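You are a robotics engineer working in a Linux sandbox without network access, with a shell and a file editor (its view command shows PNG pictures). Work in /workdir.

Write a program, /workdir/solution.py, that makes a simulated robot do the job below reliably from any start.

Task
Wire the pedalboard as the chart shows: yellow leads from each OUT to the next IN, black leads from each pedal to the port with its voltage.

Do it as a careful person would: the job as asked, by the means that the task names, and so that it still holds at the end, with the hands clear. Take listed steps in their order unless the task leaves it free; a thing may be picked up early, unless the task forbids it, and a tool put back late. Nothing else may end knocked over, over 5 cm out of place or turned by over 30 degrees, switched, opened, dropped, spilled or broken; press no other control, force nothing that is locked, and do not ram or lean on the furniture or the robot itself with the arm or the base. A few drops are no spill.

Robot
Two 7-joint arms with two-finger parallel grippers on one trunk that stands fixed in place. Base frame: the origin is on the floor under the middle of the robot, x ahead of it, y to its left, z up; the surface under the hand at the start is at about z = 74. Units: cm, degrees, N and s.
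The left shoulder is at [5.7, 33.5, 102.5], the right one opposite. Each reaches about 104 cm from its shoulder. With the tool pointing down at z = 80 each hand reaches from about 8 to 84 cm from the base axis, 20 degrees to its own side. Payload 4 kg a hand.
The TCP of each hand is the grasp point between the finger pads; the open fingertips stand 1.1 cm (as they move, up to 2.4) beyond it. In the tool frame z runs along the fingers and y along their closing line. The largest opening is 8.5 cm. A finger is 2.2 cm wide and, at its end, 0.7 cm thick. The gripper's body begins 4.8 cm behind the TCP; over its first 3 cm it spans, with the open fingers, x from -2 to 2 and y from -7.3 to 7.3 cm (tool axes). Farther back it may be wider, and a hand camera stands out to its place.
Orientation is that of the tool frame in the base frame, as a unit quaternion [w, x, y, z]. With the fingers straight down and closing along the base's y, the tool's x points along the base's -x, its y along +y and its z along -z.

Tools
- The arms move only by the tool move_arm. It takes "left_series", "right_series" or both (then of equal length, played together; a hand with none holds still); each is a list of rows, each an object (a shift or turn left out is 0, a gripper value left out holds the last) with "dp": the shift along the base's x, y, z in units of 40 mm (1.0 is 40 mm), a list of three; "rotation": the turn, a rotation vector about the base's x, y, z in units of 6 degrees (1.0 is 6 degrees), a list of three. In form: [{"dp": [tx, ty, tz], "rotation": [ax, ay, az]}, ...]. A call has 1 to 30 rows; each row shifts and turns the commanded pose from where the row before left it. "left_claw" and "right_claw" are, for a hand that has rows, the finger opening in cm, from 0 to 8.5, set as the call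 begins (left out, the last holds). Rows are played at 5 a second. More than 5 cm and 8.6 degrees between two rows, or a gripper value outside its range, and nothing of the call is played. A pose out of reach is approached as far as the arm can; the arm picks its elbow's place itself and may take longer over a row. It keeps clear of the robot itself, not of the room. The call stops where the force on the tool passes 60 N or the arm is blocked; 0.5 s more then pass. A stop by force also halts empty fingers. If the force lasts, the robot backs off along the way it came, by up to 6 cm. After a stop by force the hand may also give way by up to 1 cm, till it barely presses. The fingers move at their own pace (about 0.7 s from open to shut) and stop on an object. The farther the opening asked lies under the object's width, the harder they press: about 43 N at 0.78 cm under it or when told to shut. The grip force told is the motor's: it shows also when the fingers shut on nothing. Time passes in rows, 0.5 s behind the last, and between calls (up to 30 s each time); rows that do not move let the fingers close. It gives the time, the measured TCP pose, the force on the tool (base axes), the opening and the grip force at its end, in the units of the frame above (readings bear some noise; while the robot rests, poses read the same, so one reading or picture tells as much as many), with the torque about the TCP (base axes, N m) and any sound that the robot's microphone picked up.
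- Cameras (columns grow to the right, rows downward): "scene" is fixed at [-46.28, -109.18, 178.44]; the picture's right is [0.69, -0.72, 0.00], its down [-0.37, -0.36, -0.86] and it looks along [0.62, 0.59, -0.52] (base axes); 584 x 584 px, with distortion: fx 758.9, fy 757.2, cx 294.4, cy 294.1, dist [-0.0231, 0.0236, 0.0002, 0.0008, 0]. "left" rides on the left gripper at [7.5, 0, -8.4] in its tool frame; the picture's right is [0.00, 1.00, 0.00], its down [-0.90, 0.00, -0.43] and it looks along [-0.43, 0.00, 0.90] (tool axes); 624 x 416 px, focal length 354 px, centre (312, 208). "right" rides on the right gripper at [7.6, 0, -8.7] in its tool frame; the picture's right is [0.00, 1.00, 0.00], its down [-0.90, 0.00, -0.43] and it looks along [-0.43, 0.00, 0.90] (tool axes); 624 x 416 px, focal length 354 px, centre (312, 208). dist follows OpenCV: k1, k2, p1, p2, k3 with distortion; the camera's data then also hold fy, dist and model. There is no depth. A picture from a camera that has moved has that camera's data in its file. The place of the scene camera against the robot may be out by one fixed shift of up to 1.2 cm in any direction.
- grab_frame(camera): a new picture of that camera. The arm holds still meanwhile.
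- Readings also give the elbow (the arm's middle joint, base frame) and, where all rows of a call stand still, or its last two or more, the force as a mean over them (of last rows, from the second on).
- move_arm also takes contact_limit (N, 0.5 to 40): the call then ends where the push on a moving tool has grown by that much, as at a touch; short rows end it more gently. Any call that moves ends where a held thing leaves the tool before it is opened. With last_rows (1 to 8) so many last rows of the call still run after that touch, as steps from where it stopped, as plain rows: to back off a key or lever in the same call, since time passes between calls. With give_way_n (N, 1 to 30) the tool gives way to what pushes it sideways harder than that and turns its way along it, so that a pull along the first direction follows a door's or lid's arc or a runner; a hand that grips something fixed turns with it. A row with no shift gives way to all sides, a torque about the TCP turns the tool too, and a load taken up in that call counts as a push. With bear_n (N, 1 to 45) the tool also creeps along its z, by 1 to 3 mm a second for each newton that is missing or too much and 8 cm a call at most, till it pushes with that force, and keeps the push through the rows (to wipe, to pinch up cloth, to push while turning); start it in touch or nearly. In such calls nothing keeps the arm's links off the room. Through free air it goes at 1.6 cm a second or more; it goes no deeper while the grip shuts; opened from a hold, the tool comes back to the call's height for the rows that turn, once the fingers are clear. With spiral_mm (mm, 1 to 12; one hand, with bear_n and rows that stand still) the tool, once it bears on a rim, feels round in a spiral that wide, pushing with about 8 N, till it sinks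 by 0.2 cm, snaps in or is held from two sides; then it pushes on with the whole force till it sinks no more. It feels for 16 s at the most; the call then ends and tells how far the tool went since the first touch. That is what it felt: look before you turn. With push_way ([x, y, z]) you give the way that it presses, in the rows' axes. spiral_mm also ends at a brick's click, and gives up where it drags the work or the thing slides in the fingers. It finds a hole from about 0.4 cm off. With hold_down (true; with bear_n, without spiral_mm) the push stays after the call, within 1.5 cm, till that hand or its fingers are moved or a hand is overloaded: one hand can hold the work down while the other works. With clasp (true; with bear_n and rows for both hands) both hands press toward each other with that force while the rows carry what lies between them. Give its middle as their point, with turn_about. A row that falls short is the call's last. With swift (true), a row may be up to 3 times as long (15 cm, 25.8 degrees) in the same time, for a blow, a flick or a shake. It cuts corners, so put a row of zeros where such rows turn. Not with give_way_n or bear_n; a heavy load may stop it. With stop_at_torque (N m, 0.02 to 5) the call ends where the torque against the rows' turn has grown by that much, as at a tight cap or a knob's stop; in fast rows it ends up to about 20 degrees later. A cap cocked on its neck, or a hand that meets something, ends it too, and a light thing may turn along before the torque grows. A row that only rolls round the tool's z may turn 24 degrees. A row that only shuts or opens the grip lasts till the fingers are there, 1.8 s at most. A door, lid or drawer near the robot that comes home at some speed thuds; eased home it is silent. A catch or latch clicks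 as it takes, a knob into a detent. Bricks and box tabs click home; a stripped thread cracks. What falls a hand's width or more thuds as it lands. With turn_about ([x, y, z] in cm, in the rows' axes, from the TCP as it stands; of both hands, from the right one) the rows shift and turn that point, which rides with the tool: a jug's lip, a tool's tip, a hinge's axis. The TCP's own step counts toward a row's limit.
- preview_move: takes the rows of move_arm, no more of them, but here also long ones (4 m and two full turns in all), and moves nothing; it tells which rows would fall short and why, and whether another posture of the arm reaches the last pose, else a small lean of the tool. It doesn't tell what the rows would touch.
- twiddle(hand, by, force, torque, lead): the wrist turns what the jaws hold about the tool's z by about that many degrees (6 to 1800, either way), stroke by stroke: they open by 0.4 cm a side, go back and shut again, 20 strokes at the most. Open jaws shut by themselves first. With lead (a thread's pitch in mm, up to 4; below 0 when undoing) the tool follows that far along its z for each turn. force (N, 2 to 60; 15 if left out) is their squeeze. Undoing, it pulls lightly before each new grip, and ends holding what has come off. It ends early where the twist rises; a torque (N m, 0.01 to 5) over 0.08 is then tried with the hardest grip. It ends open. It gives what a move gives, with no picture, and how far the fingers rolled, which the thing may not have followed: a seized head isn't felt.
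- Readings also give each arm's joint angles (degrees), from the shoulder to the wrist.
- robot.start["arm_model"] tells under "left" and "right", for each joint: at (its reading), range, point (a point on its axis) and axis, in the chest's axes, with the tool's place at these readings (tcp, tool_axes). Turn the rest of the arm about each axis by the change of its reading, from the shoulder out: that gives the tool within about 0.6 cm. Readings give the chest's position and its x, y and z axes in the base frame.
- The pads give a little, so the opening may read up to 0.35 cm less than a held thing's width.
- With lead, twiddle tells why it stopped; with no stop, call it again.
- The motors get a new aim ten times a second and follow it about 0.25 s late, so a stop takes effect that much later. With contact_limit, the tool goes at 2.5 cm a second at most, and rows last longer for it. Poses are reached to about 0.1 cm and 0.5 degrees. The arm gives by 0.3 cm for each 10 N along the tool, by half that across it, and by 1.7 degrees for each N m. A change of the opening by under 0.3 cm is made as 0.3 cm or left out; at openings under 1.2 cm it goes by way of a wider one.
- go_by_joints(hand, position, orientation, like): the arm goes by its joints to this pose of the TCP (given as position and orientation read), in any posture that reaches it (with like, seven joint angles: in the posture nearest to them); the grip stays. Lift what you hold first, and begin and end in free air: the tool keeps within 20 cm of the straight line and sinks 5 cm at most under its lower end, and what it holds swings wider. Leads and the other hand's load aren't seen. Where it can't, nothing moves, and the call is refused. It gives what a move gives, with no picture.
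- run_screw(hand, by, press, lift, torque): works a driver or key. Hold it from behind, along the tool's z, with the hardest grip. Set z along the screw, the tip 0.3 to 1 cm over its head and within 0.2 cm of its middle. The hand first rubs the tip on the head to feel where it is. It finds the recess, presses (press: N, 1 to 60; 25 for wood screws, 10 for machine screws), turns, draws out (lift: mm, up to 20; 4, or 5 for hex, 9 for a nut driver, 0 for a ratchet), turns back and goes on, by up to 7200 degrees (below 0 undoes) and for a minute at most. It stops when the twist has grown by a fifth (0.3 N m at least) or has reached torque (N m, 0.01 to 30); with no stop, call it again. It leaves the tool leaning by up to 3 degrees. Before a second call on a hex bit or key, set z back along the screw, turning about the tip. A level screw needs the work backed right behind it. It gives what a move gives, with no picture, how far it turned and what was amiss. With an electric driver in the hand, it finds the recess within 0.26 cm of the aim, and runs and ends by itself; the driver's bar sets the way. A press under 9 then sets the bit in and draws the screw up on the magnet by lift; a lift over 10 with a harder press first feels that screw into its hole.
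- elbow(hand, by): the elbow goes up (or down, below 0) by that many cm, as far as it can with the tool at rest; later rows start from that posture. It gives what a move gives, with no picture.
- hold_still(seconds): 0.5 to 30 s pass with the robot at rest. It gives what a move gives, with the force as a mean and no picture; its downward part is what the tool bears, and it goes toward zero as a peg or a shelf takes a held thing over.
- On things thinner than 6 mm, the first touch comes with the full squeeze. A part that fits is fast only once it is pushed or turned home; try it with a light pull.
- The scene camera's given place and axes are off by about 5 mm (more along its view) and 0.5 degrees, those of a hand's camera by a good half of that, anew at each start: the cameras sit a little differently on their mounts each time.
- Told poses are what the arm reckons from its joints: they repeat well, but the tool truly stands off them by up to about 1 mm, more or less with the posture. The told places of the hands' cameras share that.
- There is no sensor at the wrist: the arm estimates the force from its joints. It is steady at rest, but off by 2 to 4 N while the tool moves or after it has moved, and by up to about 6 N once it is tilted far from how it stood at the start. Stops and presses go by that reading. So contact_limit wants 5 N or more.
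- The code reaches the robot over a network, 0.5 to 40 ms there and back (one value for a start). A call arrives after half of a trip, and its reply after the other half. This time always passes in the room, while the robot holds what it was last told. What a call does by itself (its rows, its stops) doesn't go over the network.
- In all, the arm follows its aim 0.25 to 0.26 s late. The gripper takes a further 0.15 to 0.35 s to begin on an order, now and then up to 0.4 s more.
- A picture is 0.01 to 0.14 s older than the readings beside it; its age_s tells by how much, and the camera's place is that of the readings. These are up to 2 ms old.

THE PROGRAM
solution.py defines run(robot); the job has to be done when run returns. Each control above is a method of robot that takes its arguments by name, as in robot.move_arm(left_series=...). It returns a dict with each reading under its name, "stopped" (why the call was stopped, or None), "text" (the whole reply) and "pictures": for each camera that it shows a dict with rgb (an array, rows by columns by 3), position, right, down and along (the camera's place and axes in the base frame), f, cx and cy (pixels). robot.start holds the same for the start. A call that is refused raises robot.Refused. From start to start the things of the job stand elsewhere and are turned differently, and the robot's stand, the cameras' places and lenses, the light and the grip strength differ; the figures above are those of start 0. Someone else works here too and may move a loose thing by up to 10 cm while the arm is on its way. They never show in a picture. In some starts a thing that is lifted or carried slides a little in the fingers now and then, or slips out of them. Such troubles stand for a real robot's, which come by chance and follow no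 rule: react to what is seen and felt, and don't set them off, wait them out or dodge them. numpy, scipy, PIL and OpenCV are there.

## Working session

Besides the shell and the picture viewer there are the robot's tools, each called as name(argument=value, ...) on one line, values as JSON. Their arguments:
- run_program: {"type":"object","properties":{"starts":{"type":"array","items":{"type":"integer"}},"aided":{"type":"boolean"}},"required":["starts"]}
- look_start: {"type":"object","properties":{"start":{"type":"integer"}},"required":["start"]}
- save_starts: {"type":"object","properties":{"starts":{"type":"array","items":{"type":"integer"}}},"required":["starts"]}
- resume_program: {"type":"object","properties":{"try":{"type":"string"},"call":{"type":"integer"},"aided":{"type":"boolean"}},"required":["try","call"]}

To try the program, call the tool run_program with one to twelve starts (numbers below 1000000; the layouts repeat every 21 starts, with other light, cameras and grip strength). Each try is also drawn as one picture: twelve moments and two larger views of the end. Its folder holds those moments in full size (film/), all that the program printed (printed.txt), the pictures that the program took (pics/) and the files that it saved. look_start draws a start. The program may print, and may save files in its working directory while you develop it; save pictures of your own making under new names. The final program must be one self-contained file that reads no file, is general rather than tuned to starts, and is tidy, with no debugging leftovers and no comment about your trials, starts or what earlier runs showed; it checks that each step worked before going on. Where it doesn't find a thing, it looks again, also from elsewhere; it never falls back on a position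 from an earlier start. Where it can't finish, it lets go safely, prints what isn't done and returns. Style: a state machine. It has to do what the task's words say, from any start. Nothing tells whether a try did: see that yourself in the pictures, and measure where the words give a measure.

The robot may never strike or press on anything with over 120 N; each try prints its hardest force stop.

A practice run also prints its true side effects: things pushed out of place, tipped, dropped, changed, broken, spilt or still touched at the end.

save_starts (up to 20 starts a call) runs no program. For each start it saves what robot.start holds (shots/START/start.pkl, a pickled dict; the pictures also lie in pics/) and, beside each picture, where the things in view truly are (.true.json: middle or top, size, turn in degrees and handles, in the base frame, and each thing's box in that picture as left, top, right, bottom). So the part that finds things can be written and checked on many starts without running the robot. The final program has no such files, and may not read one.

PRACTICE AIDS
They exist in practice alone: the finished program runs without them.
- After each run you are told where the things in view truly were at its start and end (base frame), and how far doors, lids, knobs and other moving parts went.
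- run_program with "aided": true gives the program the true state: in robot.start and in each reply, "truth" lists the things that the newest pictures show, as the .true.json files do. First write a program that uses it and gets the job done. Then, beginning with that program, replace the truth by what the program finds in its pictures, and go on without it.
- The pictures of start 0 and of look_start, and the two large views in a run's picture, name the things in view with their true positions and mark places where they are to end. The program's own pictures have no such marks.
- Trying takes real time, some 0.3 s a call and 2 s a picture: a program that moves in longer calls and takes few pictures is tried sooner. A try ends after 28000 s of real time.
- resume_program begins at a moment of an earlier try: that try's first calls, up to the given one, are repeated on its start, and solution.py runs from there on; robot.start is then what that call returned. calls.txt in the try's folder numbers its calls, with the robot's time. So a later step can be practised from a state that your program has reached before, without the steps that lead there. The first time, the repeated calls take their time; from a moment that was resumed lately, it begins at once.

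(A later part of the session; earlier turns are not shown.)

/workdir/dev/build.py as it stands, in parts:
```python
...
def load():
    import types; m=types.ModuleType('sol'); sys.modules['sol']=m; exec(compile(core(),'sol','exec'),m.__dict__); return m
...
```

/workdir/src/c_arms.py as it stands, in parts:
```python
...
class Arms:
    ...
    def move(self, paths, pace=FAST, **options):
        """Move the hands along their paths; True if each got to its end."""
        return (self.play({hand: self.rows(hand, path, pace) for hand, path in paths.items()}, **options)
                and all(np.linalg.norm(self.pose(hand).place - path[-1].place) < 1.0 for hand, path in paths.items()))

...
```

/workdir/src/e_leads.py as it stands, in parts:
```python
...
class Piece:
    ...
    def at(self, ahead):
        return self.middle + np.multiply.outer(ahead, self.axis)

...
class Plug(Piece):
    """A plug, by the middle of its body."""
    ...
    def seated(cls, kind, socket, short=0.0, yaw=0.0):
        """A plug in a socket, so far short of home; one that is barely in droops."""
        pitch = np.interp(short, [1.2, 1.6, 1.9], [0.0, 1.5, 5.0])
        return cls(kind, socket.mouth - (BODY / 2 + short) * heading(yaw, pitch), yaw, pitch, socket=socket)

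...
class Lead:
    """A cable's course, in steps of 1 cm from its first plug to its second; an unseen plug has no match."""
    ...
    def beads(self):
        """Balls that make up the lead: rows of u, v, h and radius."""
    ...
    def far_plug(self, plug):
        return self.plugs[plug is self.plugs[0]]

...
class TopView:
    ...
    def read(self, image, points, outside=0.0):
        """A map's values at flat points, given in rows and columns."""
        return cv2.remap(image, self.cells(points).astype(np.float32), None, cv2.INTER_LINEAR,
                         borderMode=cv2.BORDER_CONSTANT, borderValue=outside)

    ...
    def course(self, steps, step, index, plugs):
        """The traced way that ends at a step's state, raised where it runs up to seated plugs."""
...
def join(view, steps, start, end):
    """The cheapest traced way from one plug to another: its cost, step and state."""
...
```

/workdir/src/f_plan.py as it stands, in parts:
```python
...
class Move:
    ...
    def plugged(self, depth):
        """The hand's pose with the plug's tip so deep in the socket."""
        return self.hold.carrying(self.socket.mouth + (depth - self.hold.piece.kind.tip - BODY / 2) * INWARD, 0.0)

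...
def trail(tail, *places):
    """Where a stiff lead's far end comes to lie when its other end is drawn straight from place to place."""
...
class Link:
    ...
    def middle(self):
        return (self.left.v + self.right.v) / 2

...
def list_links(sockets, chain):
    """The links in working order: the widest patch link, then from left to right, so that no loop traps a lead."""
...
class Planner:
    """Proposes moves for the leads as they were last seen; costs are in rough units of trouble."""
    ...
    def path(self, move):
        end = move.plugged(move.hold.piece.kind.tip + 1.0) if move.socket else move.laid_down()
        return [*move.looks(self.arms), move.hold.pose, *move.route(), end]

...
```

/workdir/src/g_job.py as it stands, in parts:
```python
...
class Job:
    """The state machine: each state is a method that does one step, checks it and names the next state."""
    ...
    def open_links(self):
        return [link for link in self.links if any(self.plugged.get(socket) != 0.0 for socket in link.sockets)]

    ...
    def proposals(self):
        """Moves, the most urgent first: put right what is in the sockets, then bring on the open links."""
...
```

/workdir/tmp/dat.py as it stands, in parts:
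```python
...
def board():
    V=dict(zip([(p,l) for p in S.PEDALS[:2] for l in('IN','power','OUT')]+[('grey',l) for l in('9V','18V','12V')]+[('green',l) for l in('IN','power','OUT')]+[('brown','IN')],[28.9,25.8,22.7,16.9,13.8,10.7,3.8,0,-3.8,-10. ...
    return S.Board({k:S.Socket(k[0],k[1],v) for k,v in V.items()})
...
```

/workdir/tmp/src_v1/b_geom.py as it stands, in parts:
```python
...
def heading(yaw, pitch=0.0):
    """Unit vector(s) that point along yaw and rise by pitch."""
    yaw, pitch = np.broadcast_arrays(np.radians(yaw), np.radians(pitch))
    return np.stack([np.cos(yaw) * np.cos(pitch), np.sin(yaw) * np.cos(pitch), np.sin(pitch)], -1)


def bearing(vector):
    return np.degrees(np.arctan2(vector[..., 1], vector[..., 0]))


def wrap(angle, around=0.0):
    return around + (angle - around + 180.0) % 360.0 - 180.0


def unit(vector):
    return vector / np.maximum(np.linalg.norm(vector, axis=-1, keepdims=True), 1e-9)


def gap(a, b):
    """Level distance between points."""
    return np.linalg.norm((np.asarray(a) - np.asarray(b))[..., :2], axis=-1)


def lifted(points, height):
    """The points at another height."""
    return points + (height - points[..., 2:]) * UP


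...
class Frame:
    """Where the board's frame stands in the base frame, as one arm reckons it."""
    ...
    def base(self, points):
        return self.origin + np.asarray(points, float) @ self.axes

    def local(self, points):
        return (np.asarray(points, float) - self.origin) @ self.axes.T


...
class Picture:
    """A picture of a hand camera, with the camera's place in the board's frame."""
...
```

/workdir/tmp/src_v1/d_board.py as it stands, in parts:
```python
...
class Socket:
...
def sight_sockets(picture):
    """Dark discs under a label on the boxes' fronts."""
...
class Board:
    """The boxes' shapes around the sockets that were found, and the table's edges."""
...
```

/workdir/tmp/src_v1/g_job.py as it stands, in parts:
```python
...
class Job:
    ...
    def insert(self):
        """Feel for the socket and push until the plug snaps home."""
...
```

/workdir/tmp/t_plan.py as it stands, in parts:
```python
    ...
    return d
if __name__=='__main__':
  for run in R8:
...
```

View /workdir/tmp/v.png

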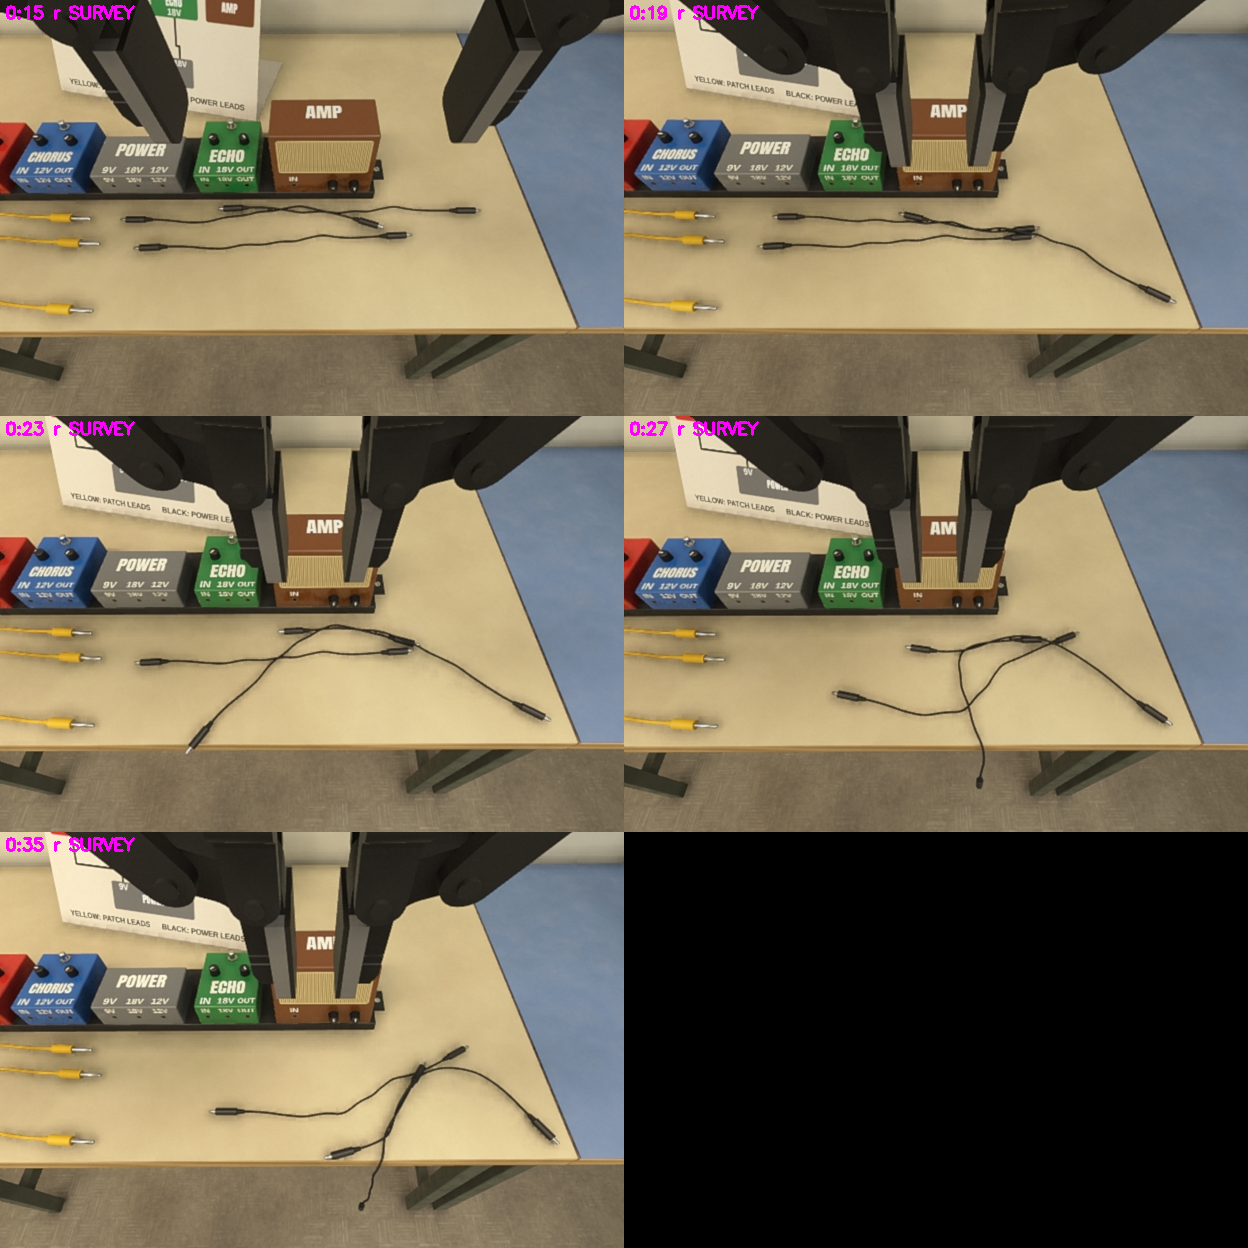

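```bash
cd /workdir; cat > tmp/psim.py <<'E'
"""Offline kinematic test of the planner: psim.py [-v] layouts..."""
import sys; sys.path.insert(0,'/workdir/tmp')
from dat import *
import json,types,time
from dataclasses import replace
from scipy.optimize import brentq
def sockets():
    d=dict(board().sockets)
    for p,v in zip(S.PEDALS,('9V','12V','18V')): d[p,'power']=S.Socket(p,v,d[p,'power'].v)
    return d
def resample(P):
    s=np.r_[0,np.cumsum(np.linalg.norm(np.diff(P,axis=0),axis=1))]; t=np.linspace(0,s[-1],int(round(s[-1]))+1)
    return np.stack([np.interp(t,s,P[:,i]) for i in range(3)],1)
def curve(kind,a,b):
    t=np.linspace(0,1,60)[:,None]
    def B(k): return (1-t)**3*a.rear+3*(1-t)**2*t*(a.rear-k*a.axis)+3*(1-t)*t*t*(b.rear-k*b.axis)+t**3*b.rear
    L=lambda k:np.linalg.norm(np.diff(B(k),axis=0),axis=1).sum()-kind.cable_length
    k=8.0 if not(a.socket or b.socket) else (brentq(L,0.5,60) if L(0.5)<0 else 3.0)
    P=resample(B(k)); n=len(P); rise=np.zeros(n)
    for p,away in ((a,np.arange(n)),(b,np.arange(n)[::-1])): rise=np.maximum(rise,bool(p.socket)*np.cos(np.minimum(away,16)*np.pi/32)**2)
    P[:,2]=kind.cable_radius+rise*(4.1-kind.cable_radius); return P
def lead(kind,a,b): return S.Lead(kind,[a,b],curve(kind,a,b))
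def lying(kind,p,yaw): return S.Plug(kind,S.lifted(np.array(p,float),kind.radius),float(yaw))
def setup(n):
    st=pickle.load(open(f'/workdir/shots/{n}/start.pkl','rb')); T=json.load(open(glob.glob(f'/workdir/shots/{n}/pics/*scene*.true.json')[0]))
    T=T if isinstance(T,list) else T.get('things',T)
    F=S.Frame(np.array([70.8,-2.4,74.0]),0.0) if n!=6 else S.Frame(S.Frame(np.array([63.5,36.6,74.0]),44.9).base([0,11.43,0]),44.9)
    job=S.Job(types.SimpleNamespace(start=st)); job.arms.frames={h:F for h in S.HANDS}
    job.sockets=sockets(); B=job.board=S.Board(job.sockets); B.front,B.left,B.right=-21,57.3,-62.4; job.links=S.list_links(job.sockets,['red','blue','green','brown'])
    P=[t for t in T if 'plug' in t['name']]; leads=[]
    assert len(P)==12,(n,len(P))
    for a,b in zip(P[::2],P[1::2]):
        kind=S.PATCH if 'patch' in a['name'] else S.POWER; ca,cb=F.local(a['centre']),F.local(b['centre']); pl=[]
        for t,c,o in ((a,ca,cb),(b,cb,ca)):
            yaw=t['yaw']+90-F.yaw
            if S.heading(yaw)@(c-o)<0: yaw-=180
            pl.append(lying(kind,c-S.heading(yaw)*(kind.tip-1)/2,S.wrap(yaw)))
        leads.append(lead(kind,*pl))
    return job,leads
def apply(job,leads,m):
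    p=m.hold.piece; L=min((l for l in leads if l.kind is p.kind),key=lambda l:S.gap(l.beads[:,:3],p.middle).min()); k=L.kind; length=k.cable_length+5.1
    places=[pl for pl,_ in m.stations]; held=min(L.plugs,key=lambda q:S.gap(q.middle,p.middle)+99*bool(q.socket)); far=L.far_plug(held); behind=S.gap(held.middle,p.middle)
    if m.socket:
        new=S.Plug.seated(k,m.socket); job.plugged[m.socket]=0.0
        if not far.socket:
            tail=S.trail(far.middle,p.middle,*places[:3]); head=np.array([-11.0,m.socket.v,0]); d=S.unit(S.lifted(tail-head,0)); far=lying(k,head+d*(length-9.5),S.bearing(d))
    else:
        yaw=m.stations[-1][1]
        if S.heading(p.yaw)@held.axis<0: yaw+=180
        new=lying(k,places[-1]+behind*S.heading(yaw),S.wrap(yaw))
        if not far.socket:
            tail=S.trail(far.middle,p.middle,*places); d=S.unit(S.lifted(tail-places[-1],0)); far=lying(k,places[-1]+d*(length-behind),S.bearing(d))
    leads[leads.index(L)]=lead(k,new,far)
def mv(m): p=m.hold.piece; return '%s %s%s(%.0f,%.0f)%s%s%s>%s' % (m.hold.hand[0], p.kind.name[0].upper(), '' if isinstance(p,S.Plug) else 'c',p.middle[0],p.middle[1],'t%.0f'%m.hold.tilt if m.hold.tilt else '', 'T'*bool(m.hold.turn), 'R'*bool(m.hold.roll), m.socket and '%s%s'%(m.socket.box[:3],m.socket.label) or '(%.0f,%.0f)'%tuple(m.stations[-1][0][:2]))
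def render(job,leads):
    im=np.full((130,500,3),225,np.uint8); C=lambda p:(int((58-p[1])*4.1),int((9-p[0])*4.1))
    for lo,hi in job.board.boxes: cv2.rectangle(im,C(lo),C(hi),(150,150,150),-1)
    cv2.line(im,C((-21,58)),C((-21,-63)),(0,0,0))
    for l in leads:
        col=(0,170,230) if l.kind is S.PATCH else (0,0,0)
        for a,b in zip(l.course,l.course[1:]): cv2.line(im,C(a),C(b),col,1)
        for p in l.plugs: cv2.line(im,C(p.at(-1.5)),C(p.at(1.5)),col,4); cv2.line(im,C(p.rear),C(p.tip),col,1)
    return im
def play(n,limit=45):
    job,leads=setup(n); out=[]; ims=[render(job,leads)]
    while job.open_links and len(out)<limit:
        job.planner=S.Planner(job.arms,job.board,leads,job.setbacks); job.tried.append(job.open_links[0])
        m=next(job.proposals(),None)
        if m is None: out.append('STUCK'); break
        out.append(mv(m)); apply(job,leads,m); job.moved=getattr(job,'moved',None); ims.append(render(job,leads)); cv2.putText(ims[-1],out[-1],(4,14),0,.45,(200,0,0))
    return out,ims,job
if __name__=='__main__':
    v='-v' in sys.argv; ns=[int(a) for a in sys.argv[1:] if a[0]!='-'] or range(21)
    for n in ns:
        out,ims,job=play(n); print(n,len(out),'open',len(job.open_links),'cable',sum('c(' in o for o in out),' | '.join(out) if v else '',flush=True)
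    while len(ims)%3: ims.append(ims[0]*0)
    cv2.imwrite('/workdir/tmp/v.png',np.vstack([np.hstack(ims[i:i+3]) for i in range(0,len(ims),3)]))
E
python3 - <<'E'
s=open('/workdir/src/f_plan.py').read()
s=s.replace("move.plugged(move.hold.piece.kind.tip + 1.0) if","move.plugged(move.hold.piece.kind.tip) if")
open('/workdir/src/f_plan.py','w').write(s)
E
time python3 tmp/psim.py -v 1 4 9 0
```

```text
Traceback (most recent call last):
  File "/workdir/tmp/psim.py", line 75, in <module>
    out,ims,job=play(n); print(n,len(out),'open',len(job.open_links),'cable',sum('c(' in o for o in out),' | '.join(out) if v else '',flush=True)
                ~~~~^^^
  File "/workdir/tmp/psim.py", line 65, in play
    job,leads=setup(n); out=[]; ims=[render(job,leads)]
              ~~~~~^^^
  File "/workdir/tmp/psim.py", line 31, in setup
    assert len(P)==12,(n,len(P))
           ^^^^^^^^^^
AssertionError: (1, 10)

real	0m0.410s
user	0m0.498s
sys	0m0.032s
```

```bash
cd /workdir; python3 - <<'E'
import json,glob
for n in range(21):
    out=[]
    for cam in('scene','left','right'):
        T=json.load(open(glob.glob(f'shots/{n}/pics/*{cam}*.true.json')[0])); T=T if isinstance(T,list) else T.get('things',T)
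        out.append((sum('plug' in t['name'] for t in T),sum('lead' in t['name'] for t in T)))
    print(n,out,end='; ')
E
cat tmp/lay.py | head -30
```

```text
0 [(10, 6), (10, 6), (10, 6)]; 1 [(10, 6), (10, 6), (10, 6)]; 2 [(10, 6), (10, 6), (10, 6)]; 3 [(10, 6), (10, 6), (10, 6)]; 4 [(10, 6), (10, 6), (10, 6)]; 5 [(10, 6), (10, 6), (10, 6)]; 6 [(10, 6), (10, 6), (10, 6)]; 7 [(10, 6), (10, 6), (10, 6)]; 8 [(10, 6), (10, 6), (10, 6)]; 9 [(10, 6), (10, 6), (10, 6)]; 10 [(10, 6), (10, 6), (10, 6)]; 11 [(10, 6), (10, 6), (10, 6)]; 12 [(10, 6), (10, 6), (10, 6)]; 13 [(10, 6), (10, 6), (10, 6)]; 14 [(10, 6), (10, 6), (10, 6)]; 15 [(10, 6), (10, 6), (10, 6)]; 16 [(10, 6), (10, 6), (10, 6)]; 17 [(10, 6), (10, 6), (10, 6)]; 18 [(10, 6), (10, 6), (10, 6)]; 19 [(10, 6), (10, 6), (10, 6)]; 20 [(10, 6), (10, 6), (10, 6)]; import json,glob,numpy as np,cv2,math
ims=[]
for s in range(21):
    T={}
    for f in glob.glob(f'shots/{s}/pics/*.true.json'):
        for t in json.load(open(f))['things']: T[(t['name'],tuple(t['centre']))]=t
    im=np.full((200,620,3),255,np.uint8)
    P=lambda x,y:(int((80-y)*4),int((85-x)*4))
    if s==6: P=lambda x,y:(int((100-y)*4),int((75-x)*3))
    cv2.line(im,P(50,80),P(50,-80),(200,200,200)); cv2.line(im,P(85,0),P(35,0),(200,200,200))
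    for t in T.values():
        c=t['centre']; col=(0,170,230) if 'patch' in t['name'] else (0,0,0)
        if 'plug' in t['name']:
            a=math.radians(t['yaw']+90); L=t['size'][2]/2
            cv2.line(im,P(c[0]-L*math.cos(a),c[1]-L*math.sin(a)),P(c[0]+L*math.cos(a),c[1]+L*math.sin(a)),col,4)
        elif 'lead' in t['name']:
            C=t['corners']; cv2.line(im,P(*C[0][:2]),P(*C[2][:2]),col,1)
    cv2.putText(im,str(s),(5,20),0,.7,(255,0,255),2); ims.append(im)
cv2.imwrite('tmp/v.png',np.vstack([np.hstack(ims[i:i+3]) for i in range(0,21,3)]))
```

```bash
cd /workdir; python3 - <<'E'
s=open('tmp/psim.py').read()
s=s.replace("""    assert len(P)==12,(n,len(P))
""","""    C=np.array([t for t in T if 'lead' in t['name']][-1]['corners']); e=C[0],C[np.argmax(S.gap(C,C[0]))]; d=S.unit(e[0]-e[1])
    P+=[dict(name='power plug',centre=e[i]+s*2.5*d,yaw=S.bearing(d)-90) for i,s in ((0,1),(1,-1))]
""")
open('tmp/psim.py','w').write(s)
E
time python3 tmp/psim.py -v 1 4 9 0
```

```text
1 16 open 1 cable 2 r B(-16,-46)>(-10,-55) | l Y(-4,35)>(-10,52) | r Y(-9,1)t12>greIN | l Y(-12,13)t12>bluOUT | l Y(-7,18)t12>bluIN | l Y(-11,41)t12>redOUT | l B(-14,-8)>(-16,26) | l B(-16,26)t12>red9V | l Bc(-13,8)>(-8,7) | l B(-8,-4)t12>gre9V | r B(-11,-17)t28>blu12V | r B(-12,-15)t12>gre12V | r Bc(-7,-24)>(-10,-24) | r B(-9,-17)t12>gre18V | r B(-13,-28)t12>gre18V | STUCK
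4 18 open 0 cable 3 r B(-5,-50)>(-8,-55) | r Y(-11,2)>(-10,-58) | l Y(-7,3)t28>greIN | l Y(-7,13)t12>bluOUT | l Y(-17,34)t12>redOUT | l Y(-16,-1)t12>bluIN | l B(-16,-10)>(-16,-4) | l B(-16,-4)t12>red9V | l Bc(-13,8)>(-8,7) | l B(-8,-4)t12>gre9V | r Bc(-6,-32)t24>(-16,-6) | l B(-16,8)t12>blu12V | r B(-13,-15)t12>gre12V | r B(-9,-17)t12>gre18V | r Bc(-10,-18)>(-14,-19) | r B(-16,-29)t12>gre18V | r Y(-11,-24)t20>greOUT | r Y(-11,-41)t20>broIN
9 18 open 0 cable 1 r B(-11,-47)>(-14,-53) | r B(-6,-40)t-12>(-16,-53) | r Y(-8,9)t-12>(-9,-56) | l Y(-12,9)t28>greIN | l Y(-12,13)t12>bluOUT | l Y(-15,14)t12>bluIN | l Y(-15,41)t12>redOUT | l B(-17,5)t12>red9V | l Bc(-12,10)>(-9,9) | l B(-8,-4)t12>gre9V | l B(-9,-16)t-34>(-16,-4) | l B(-16,-4)t12>blu12V | r B(-13,-14)t12>gre12V | r B(-4,-17)R>(-12,-16) | r B(-12,-16)t12>gre18V | r B(-12,-28)t12>gre18V | r Y(-8,-23)t20>greOUT | r Y(-10,-41)t20>broIN
0 24 open 0 cable 5 r B(-3,-52)>(-16,-52) | r B(-7,-40)t-34>(-10,-55) | r B(-5,-36)t-24>(-8,-53) | r Y(-8,9)t-12>(-14,-55) | l Yc(-2,35)>(-15,28) | l Yc(-6,14)>(-9,6) | r Y(-8,-1)t12>greIN | l Y(-12,13)t12>bluOUT | l Y(-18,7)t12>bluIN | l Y(-15,41)t12>redOUT | r B(-16,-52)T>(-17,-31) | r Bc(-15,-25)>(-15,-21) | r Bc(-6,-12)t12>(-15,-13) | r Bc(-7,-12)t12>(-15,-15) | l B(-15,-2)t12>red9V | r B(-13,-3)t-34>(-16,-4) | l B(-16,-4)t12>gre9V | r B(-5,-16)R>(-16,13) | l B(-16,13)t12>blu12V | l B(-11,-15)t28>gre12V | r B(-9,-17)t12>gre18V | r B(-10,-28)t12>gre18V | r Y(-12,-21)t20>greOUT | r Y(-13,-41)t20>broIN
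real	0m13.117s
user	0m13.193s
sys	0m0.048s
```

View /workdir/tmp/v.png

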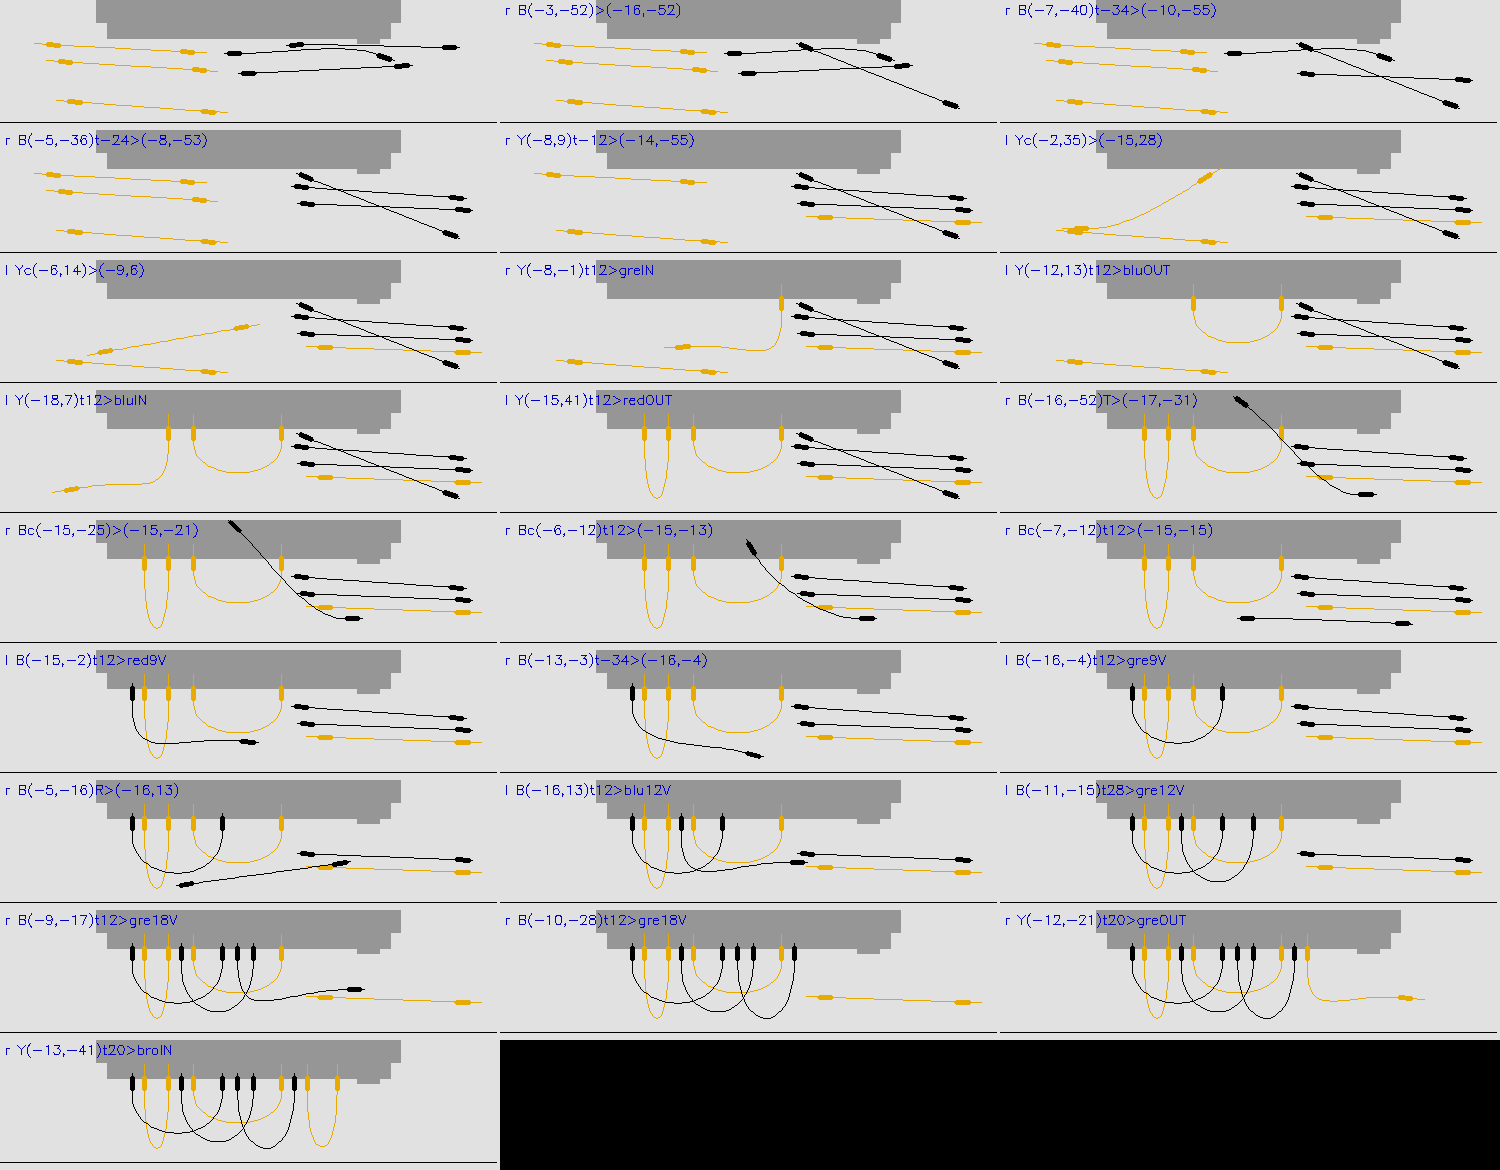

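```bash
cd /workdir; cat > tmp/t_hug.py <<'E'
from psim import *
ims=[]
for n in range(21):
    job,leads=setup(n); ims.append(render(job,leads)); cv2.putText(ims[-1],str(n),(4,14),0,.5,(200,0,0))
    for l in leads:
        P=sorted(l.plugs,key=lambda p:-p.middle[1])
        if any(p.middle[0]>-5.4 and -40<p.middle[1]<36 for p in P): print(n,l.kind.name[0],*['(%.1f %.0f)'%tuple(p.middle[:2]) for p in P],end='; ')
cv2.imwrite('/workdir/tmp/v.png',np.vstack([np.hstack(ims[i:i+3]) for i in range(0,len(ims),3)]))
E
cd tmp; python3 t_hug.py
```

```text
0 y (-2.0 45) (-3.6 12); 0 b (-4.0 1) (-4.9 -36); 0 b (-2.0 -14) (-2.6 -52); 1 y (-1.7 24) (-3.8 -8); 1 y (-3.8 35) (-6.0 3); 1 b (-5.4 -18) (-16.0 -54); 2 y (-4.1 31) (-3.1 -2); 3 y (-7.1 24) (-4.1 -9); 4 y (-2.8 35) (-7.0 3); 4 b (-3.0 -18) (-12.4 -54); 5 y (-1.1 33) (-10.8 2); 5 b (-4.8 -21) (-6.8 -58); 6 y (-3.3 40) (-2.5 7); 7 y (-2.5 31) (-6.8 -1); 8 y (2.7 34) (-3.4 1); 8 b (-4.2 -13) (-3.3 -50); 9 b (-2.7 -10) (-10.5 -47); 10 y (-3.0 36) (-3.4 4); 10 b (-3.2 -11) (-6.3 -49); 11 y (-3.6 38) (-3.9 6); 11 y (-6.3 48) (-5.0 15); 11 b (-9.4 9) (-5.3 -28); 12 y (0.2 38) (-3.4 5); 12 y (-4.7 31) (-9.1 -2); 12 b (-3.6 -14) (-11.3 -50); 13 y (-2.4 36) (-2.6 3); 14 y (-15.0 46) (-4.4 15); 14 b (-3.3 -13) (-8.6 -50); 14 b (-4.7 -5) (-9.7 -43); 15 y (-3.8 31) (-0.9 -2); 15 y (-1.9 20) (-6.4 -12); 15 b (-2.6 -12) (-6.9 -50); 16 y (-3.4 43) (-1.1 10); 16 y (-6.3 28) (-4.0 -5); 16 b (-5.0 -22) (-7.0 -59); 17 y (0.2 35) (-3.2 2); 17 b (-3.9 -8) (-2.9 -46); 18 y (-7.3 39) (-1.7 6); 18 b (-4.6 -17) (-6.7 -55); 19 y (-12.4 31) (-4.7 -1); 19 y (-4.9 22) (-9.7 -10); 19 b (-3.6 -23) (-2.9 -60); 20 y (-6.4 32) (-4.7 -1); 20 b (-2.5 -17) (-0.1 -54); 
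```

View /workdir/tmp/v.png

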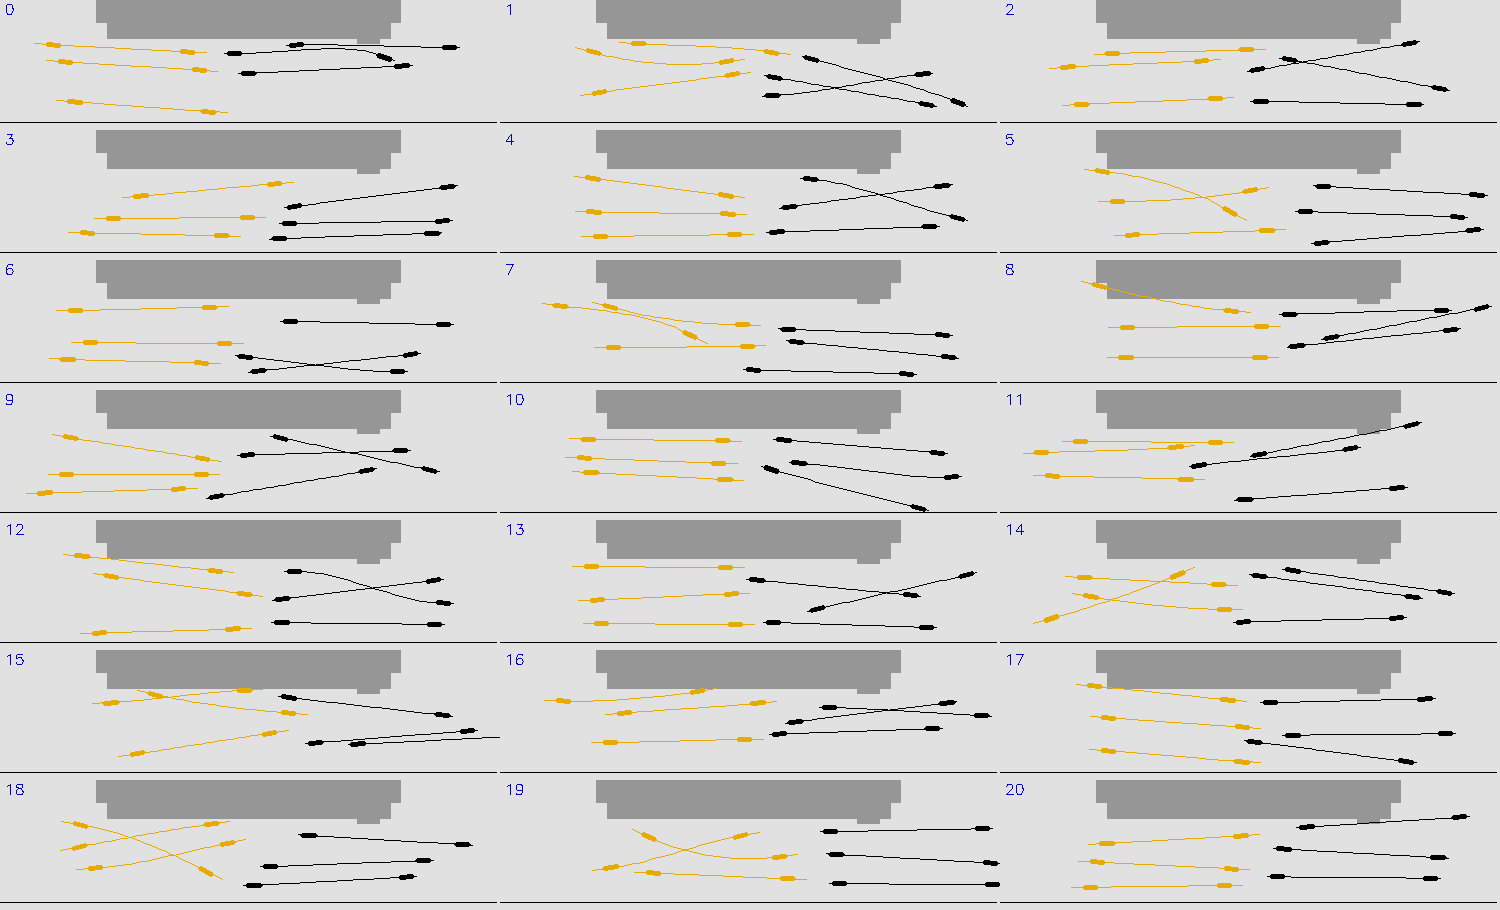

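```bash
cd /workdir; python3 - <<'E'
import cv2,glob,numpy as np
ims=[]
for n in (8,12,15,17,1,13):
    im=cv2.imread([f for f in glob.glob(f'shots/{n}/pics/*left*.png')][0]); im=cv2.rotate(im,cv2.ROTATE_180); cv2.putText(im,str(n),(5,20),0,.7,(255,0,255),2); ims.append(im)
cv2.imwrite('tmp/v.png',np.vstack([np.hstack(ims[i:i+2]) for i in range(0,6,2)]))
E
grep -h -m1 '^sockets' runs/00[89]_*/log.txt runs/01[0-6]*/log.txt | sed 's/.*{.left.: Frame(origin=array(\(.*\)), yaw=np.float64(\(.....\).*right.: Frame.*/\1 \2/' | sort | uniq | head -30
```

```text
[63.42, 36.69, 74.04] 44.93
[63.49, 36.61, 74.15] 44.90
[70.53, -6.76, 73.98] -0.29
[70.6 , -2.16, 73.95] 0.041
[70.6 , -6.43, 74.03] -0.04
[70.66, -6.49, 73.87] -0.46
[70.71,  1.15, 74.03] -0.13
[70.82, -6.54, 73.96] -0.06
```

View /workdir/tmp/v.png

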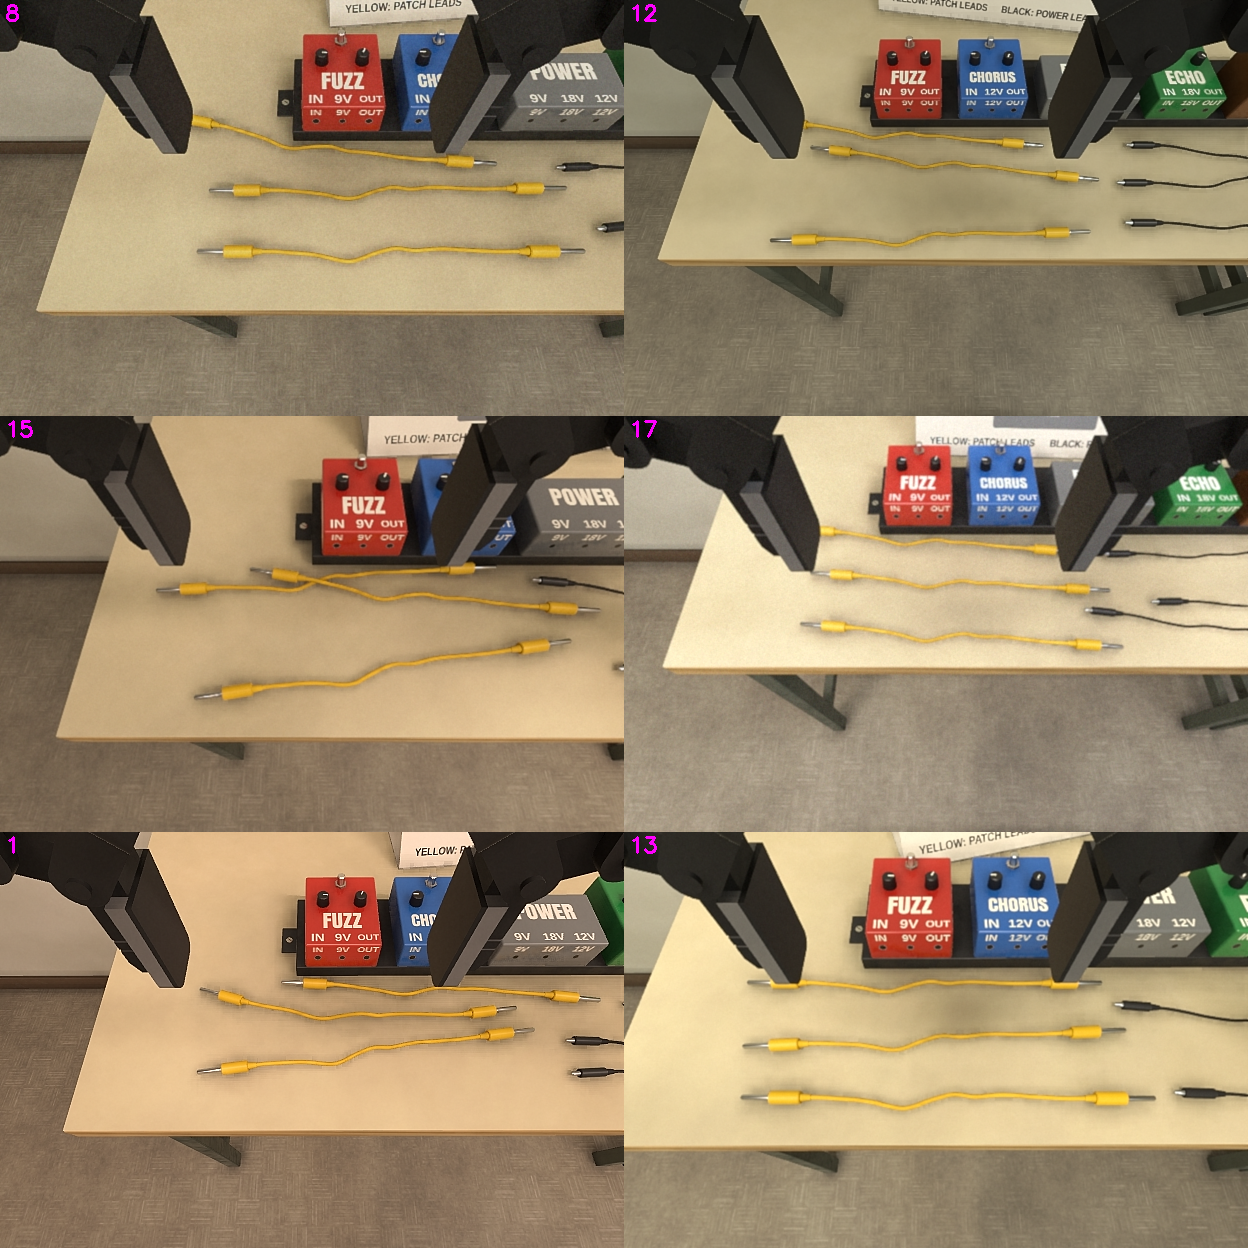

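```bash
cd /workdir/tmp; python3 - <<'E'
from psim import *
so=sockets(); out={}
for n in range(21):
    if n==6: continue
    st=pickle.load(open(f'/workdir/shots/{n}/start.pkl','rb')); d=[]
    for h in S.HANDS:
        p=S.Picture(h,st['pictures'][h],8.5,S.Frame(np.array([70.8,0,74.0]),0.0),np.zeros(6))
        d+=[s.v-so[s.key].v for s in S.sight_sockets(p) if s.key in so]
    out[n]=round(float(np.median(d)),1) if d else None
print(out)
E
```

```text
{0: -2.5, 1: -7.5, 2: -2.0, 3: -7.5, 4: -7.2, 5: -12.6, 7: -7.1, 8: -12.7, 9: 2.8, 10: -2.6, 11: 2.6, 12: -7.3, 13: -7.5, 14: -2.7, 15: -17.6, 16: -7.6, 17: -7.6, 18: -7.2, 19: -17.4, 20: -7.3}
```

```bash
cd /workdir/tmp; python3 - <<'E'
s=open('psim.py').read()
s=s.replace("F=S.Frame(np.array([70.8,-2.4,74.0]),0.0) if","F=S.Frame(np.array([70.8,OFF[n],74.0]),0.0) if")
s=s.replace("def setup(n):","OFF={0:-2.5,1:-7.5,2:-2.5,3:-7.5,4:-7.5,5:-12.5,7:-7.5,8:-12.5,9:2.5,10:-2.5,11:2.5,12:-7.5,13:-7.5,14:-2.5,15:-17.5,16:-7.5,17:-7.5,18:-7.5,19:-17.5,20:-7.5}\ndef setup(n):")
open('psim.py','w').write(s)
E
python3 t_hug.py >/dev/null; cp v.png v2.png; time python3 psim.py | tr '\n' ';'
```

```text
0 23 open 0 cable 3 ;1 16 open 1 cable 1 ;2 20 open 0 cable 2 ;3 16 open 0 cable 1 ;4 19 open 0 cable 1 ;5 19 open 0 cable 2 ;6 45 open 5 cable 3 ;7 16 open 0 cable 0 ;8 21 open 0 cable 4 ;9 20 open 0 cable 4 ;10 22 open 0 cable 4 ;11 19 open 0 cable 2 ;12 19 open 0 cable 3 ;13 18 open 0 cable 3 ;14 19 open 0 cable 2 ;15 19 open 0 cable 3 ;16 21 open 0 cable 3 ;17 19 open 0 cable 3 ;18 21 open 0 cable 5 ;19 19 open 0 cable 3 ;20 18 open 0 cable 2 ;
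real	1m10.760s
user	1m10.857s
sys	0m0.052s
```

View /workdir/tmp/v2.png

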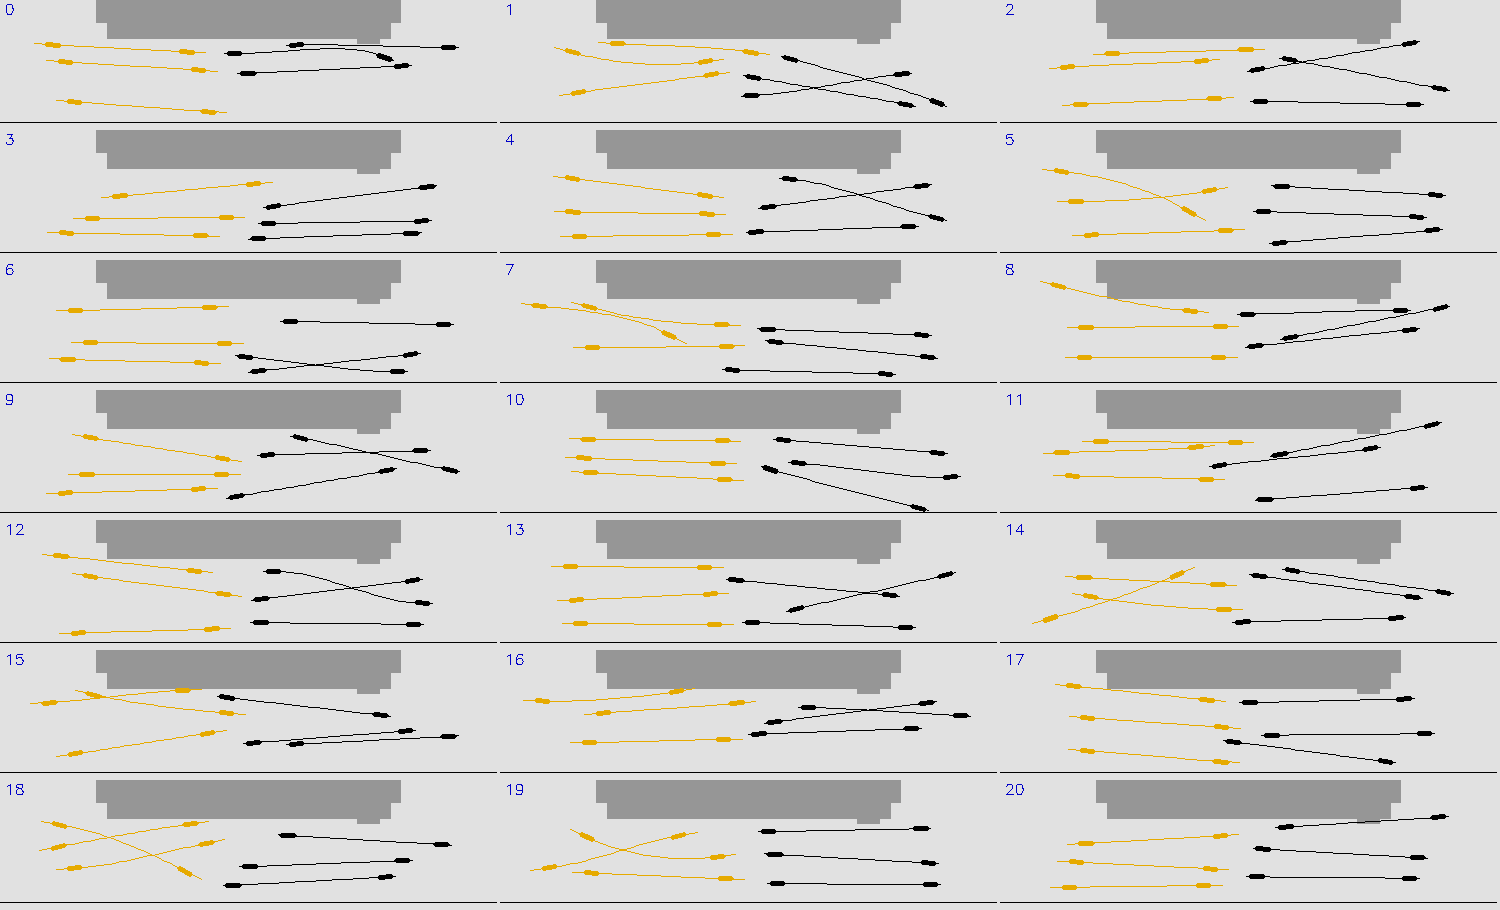

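```bash
cd /workdir/tmp; sed -i 's/def play(n,limit=45)/def play(n,limit=32)/' psim.py; python3 psim.py -v 6
```

```text
6 32 open 5 cable 3 l B(-7,-50)t-44T>(-12,-53) | l Yc(-11,14)t24>(-9,-44) | l Yc(-3,33)>(-8,33) | l Yc(-5,21)>(-8,18) | l Y(-8,3)t12>greIN | l Y(-9,13)t12>bluOUT | l Y(-16,9)>(-15,5) | l Y(-15,5)t12>bluIN | l Y(-15,41)>(-12,43) | l Y(-12,43)>(-8,43) | l Y(-8,43)>(-14,43) | l Y(-14,43)>(-9,43) | l Y(-9,43)>(-14,43) | l Y(-14,43)>(-9,43) | l Y(-9,43)>(-14,43) | l Y(-14,43)>(-9,43) | l Y(-9,43)>(-14,43) | l Y(-14,43)>(-9,43) | l Y(-9,43)>(-14,43) | l Y(-14,43)>(-9,43) | l Y(-9,43)>(-14,43) | l Y(-14,43)>(-9,43) | l Y(-9,43)>(-14,43) | l Y(-14,43)>(-9,43) | l Y(-9,43)>(-14,43) | l Y(-14,43)>(-9,43) | l Y(-9,43)>(-14,43) | l Y(-14,43)>(-9,43) | l Y(-9,43)>(-14,43) | l Y(-14,43)>(-9,43) | l Y(-9,43)>(-14,43) | l Y(-14,43)>(-9,43)
```

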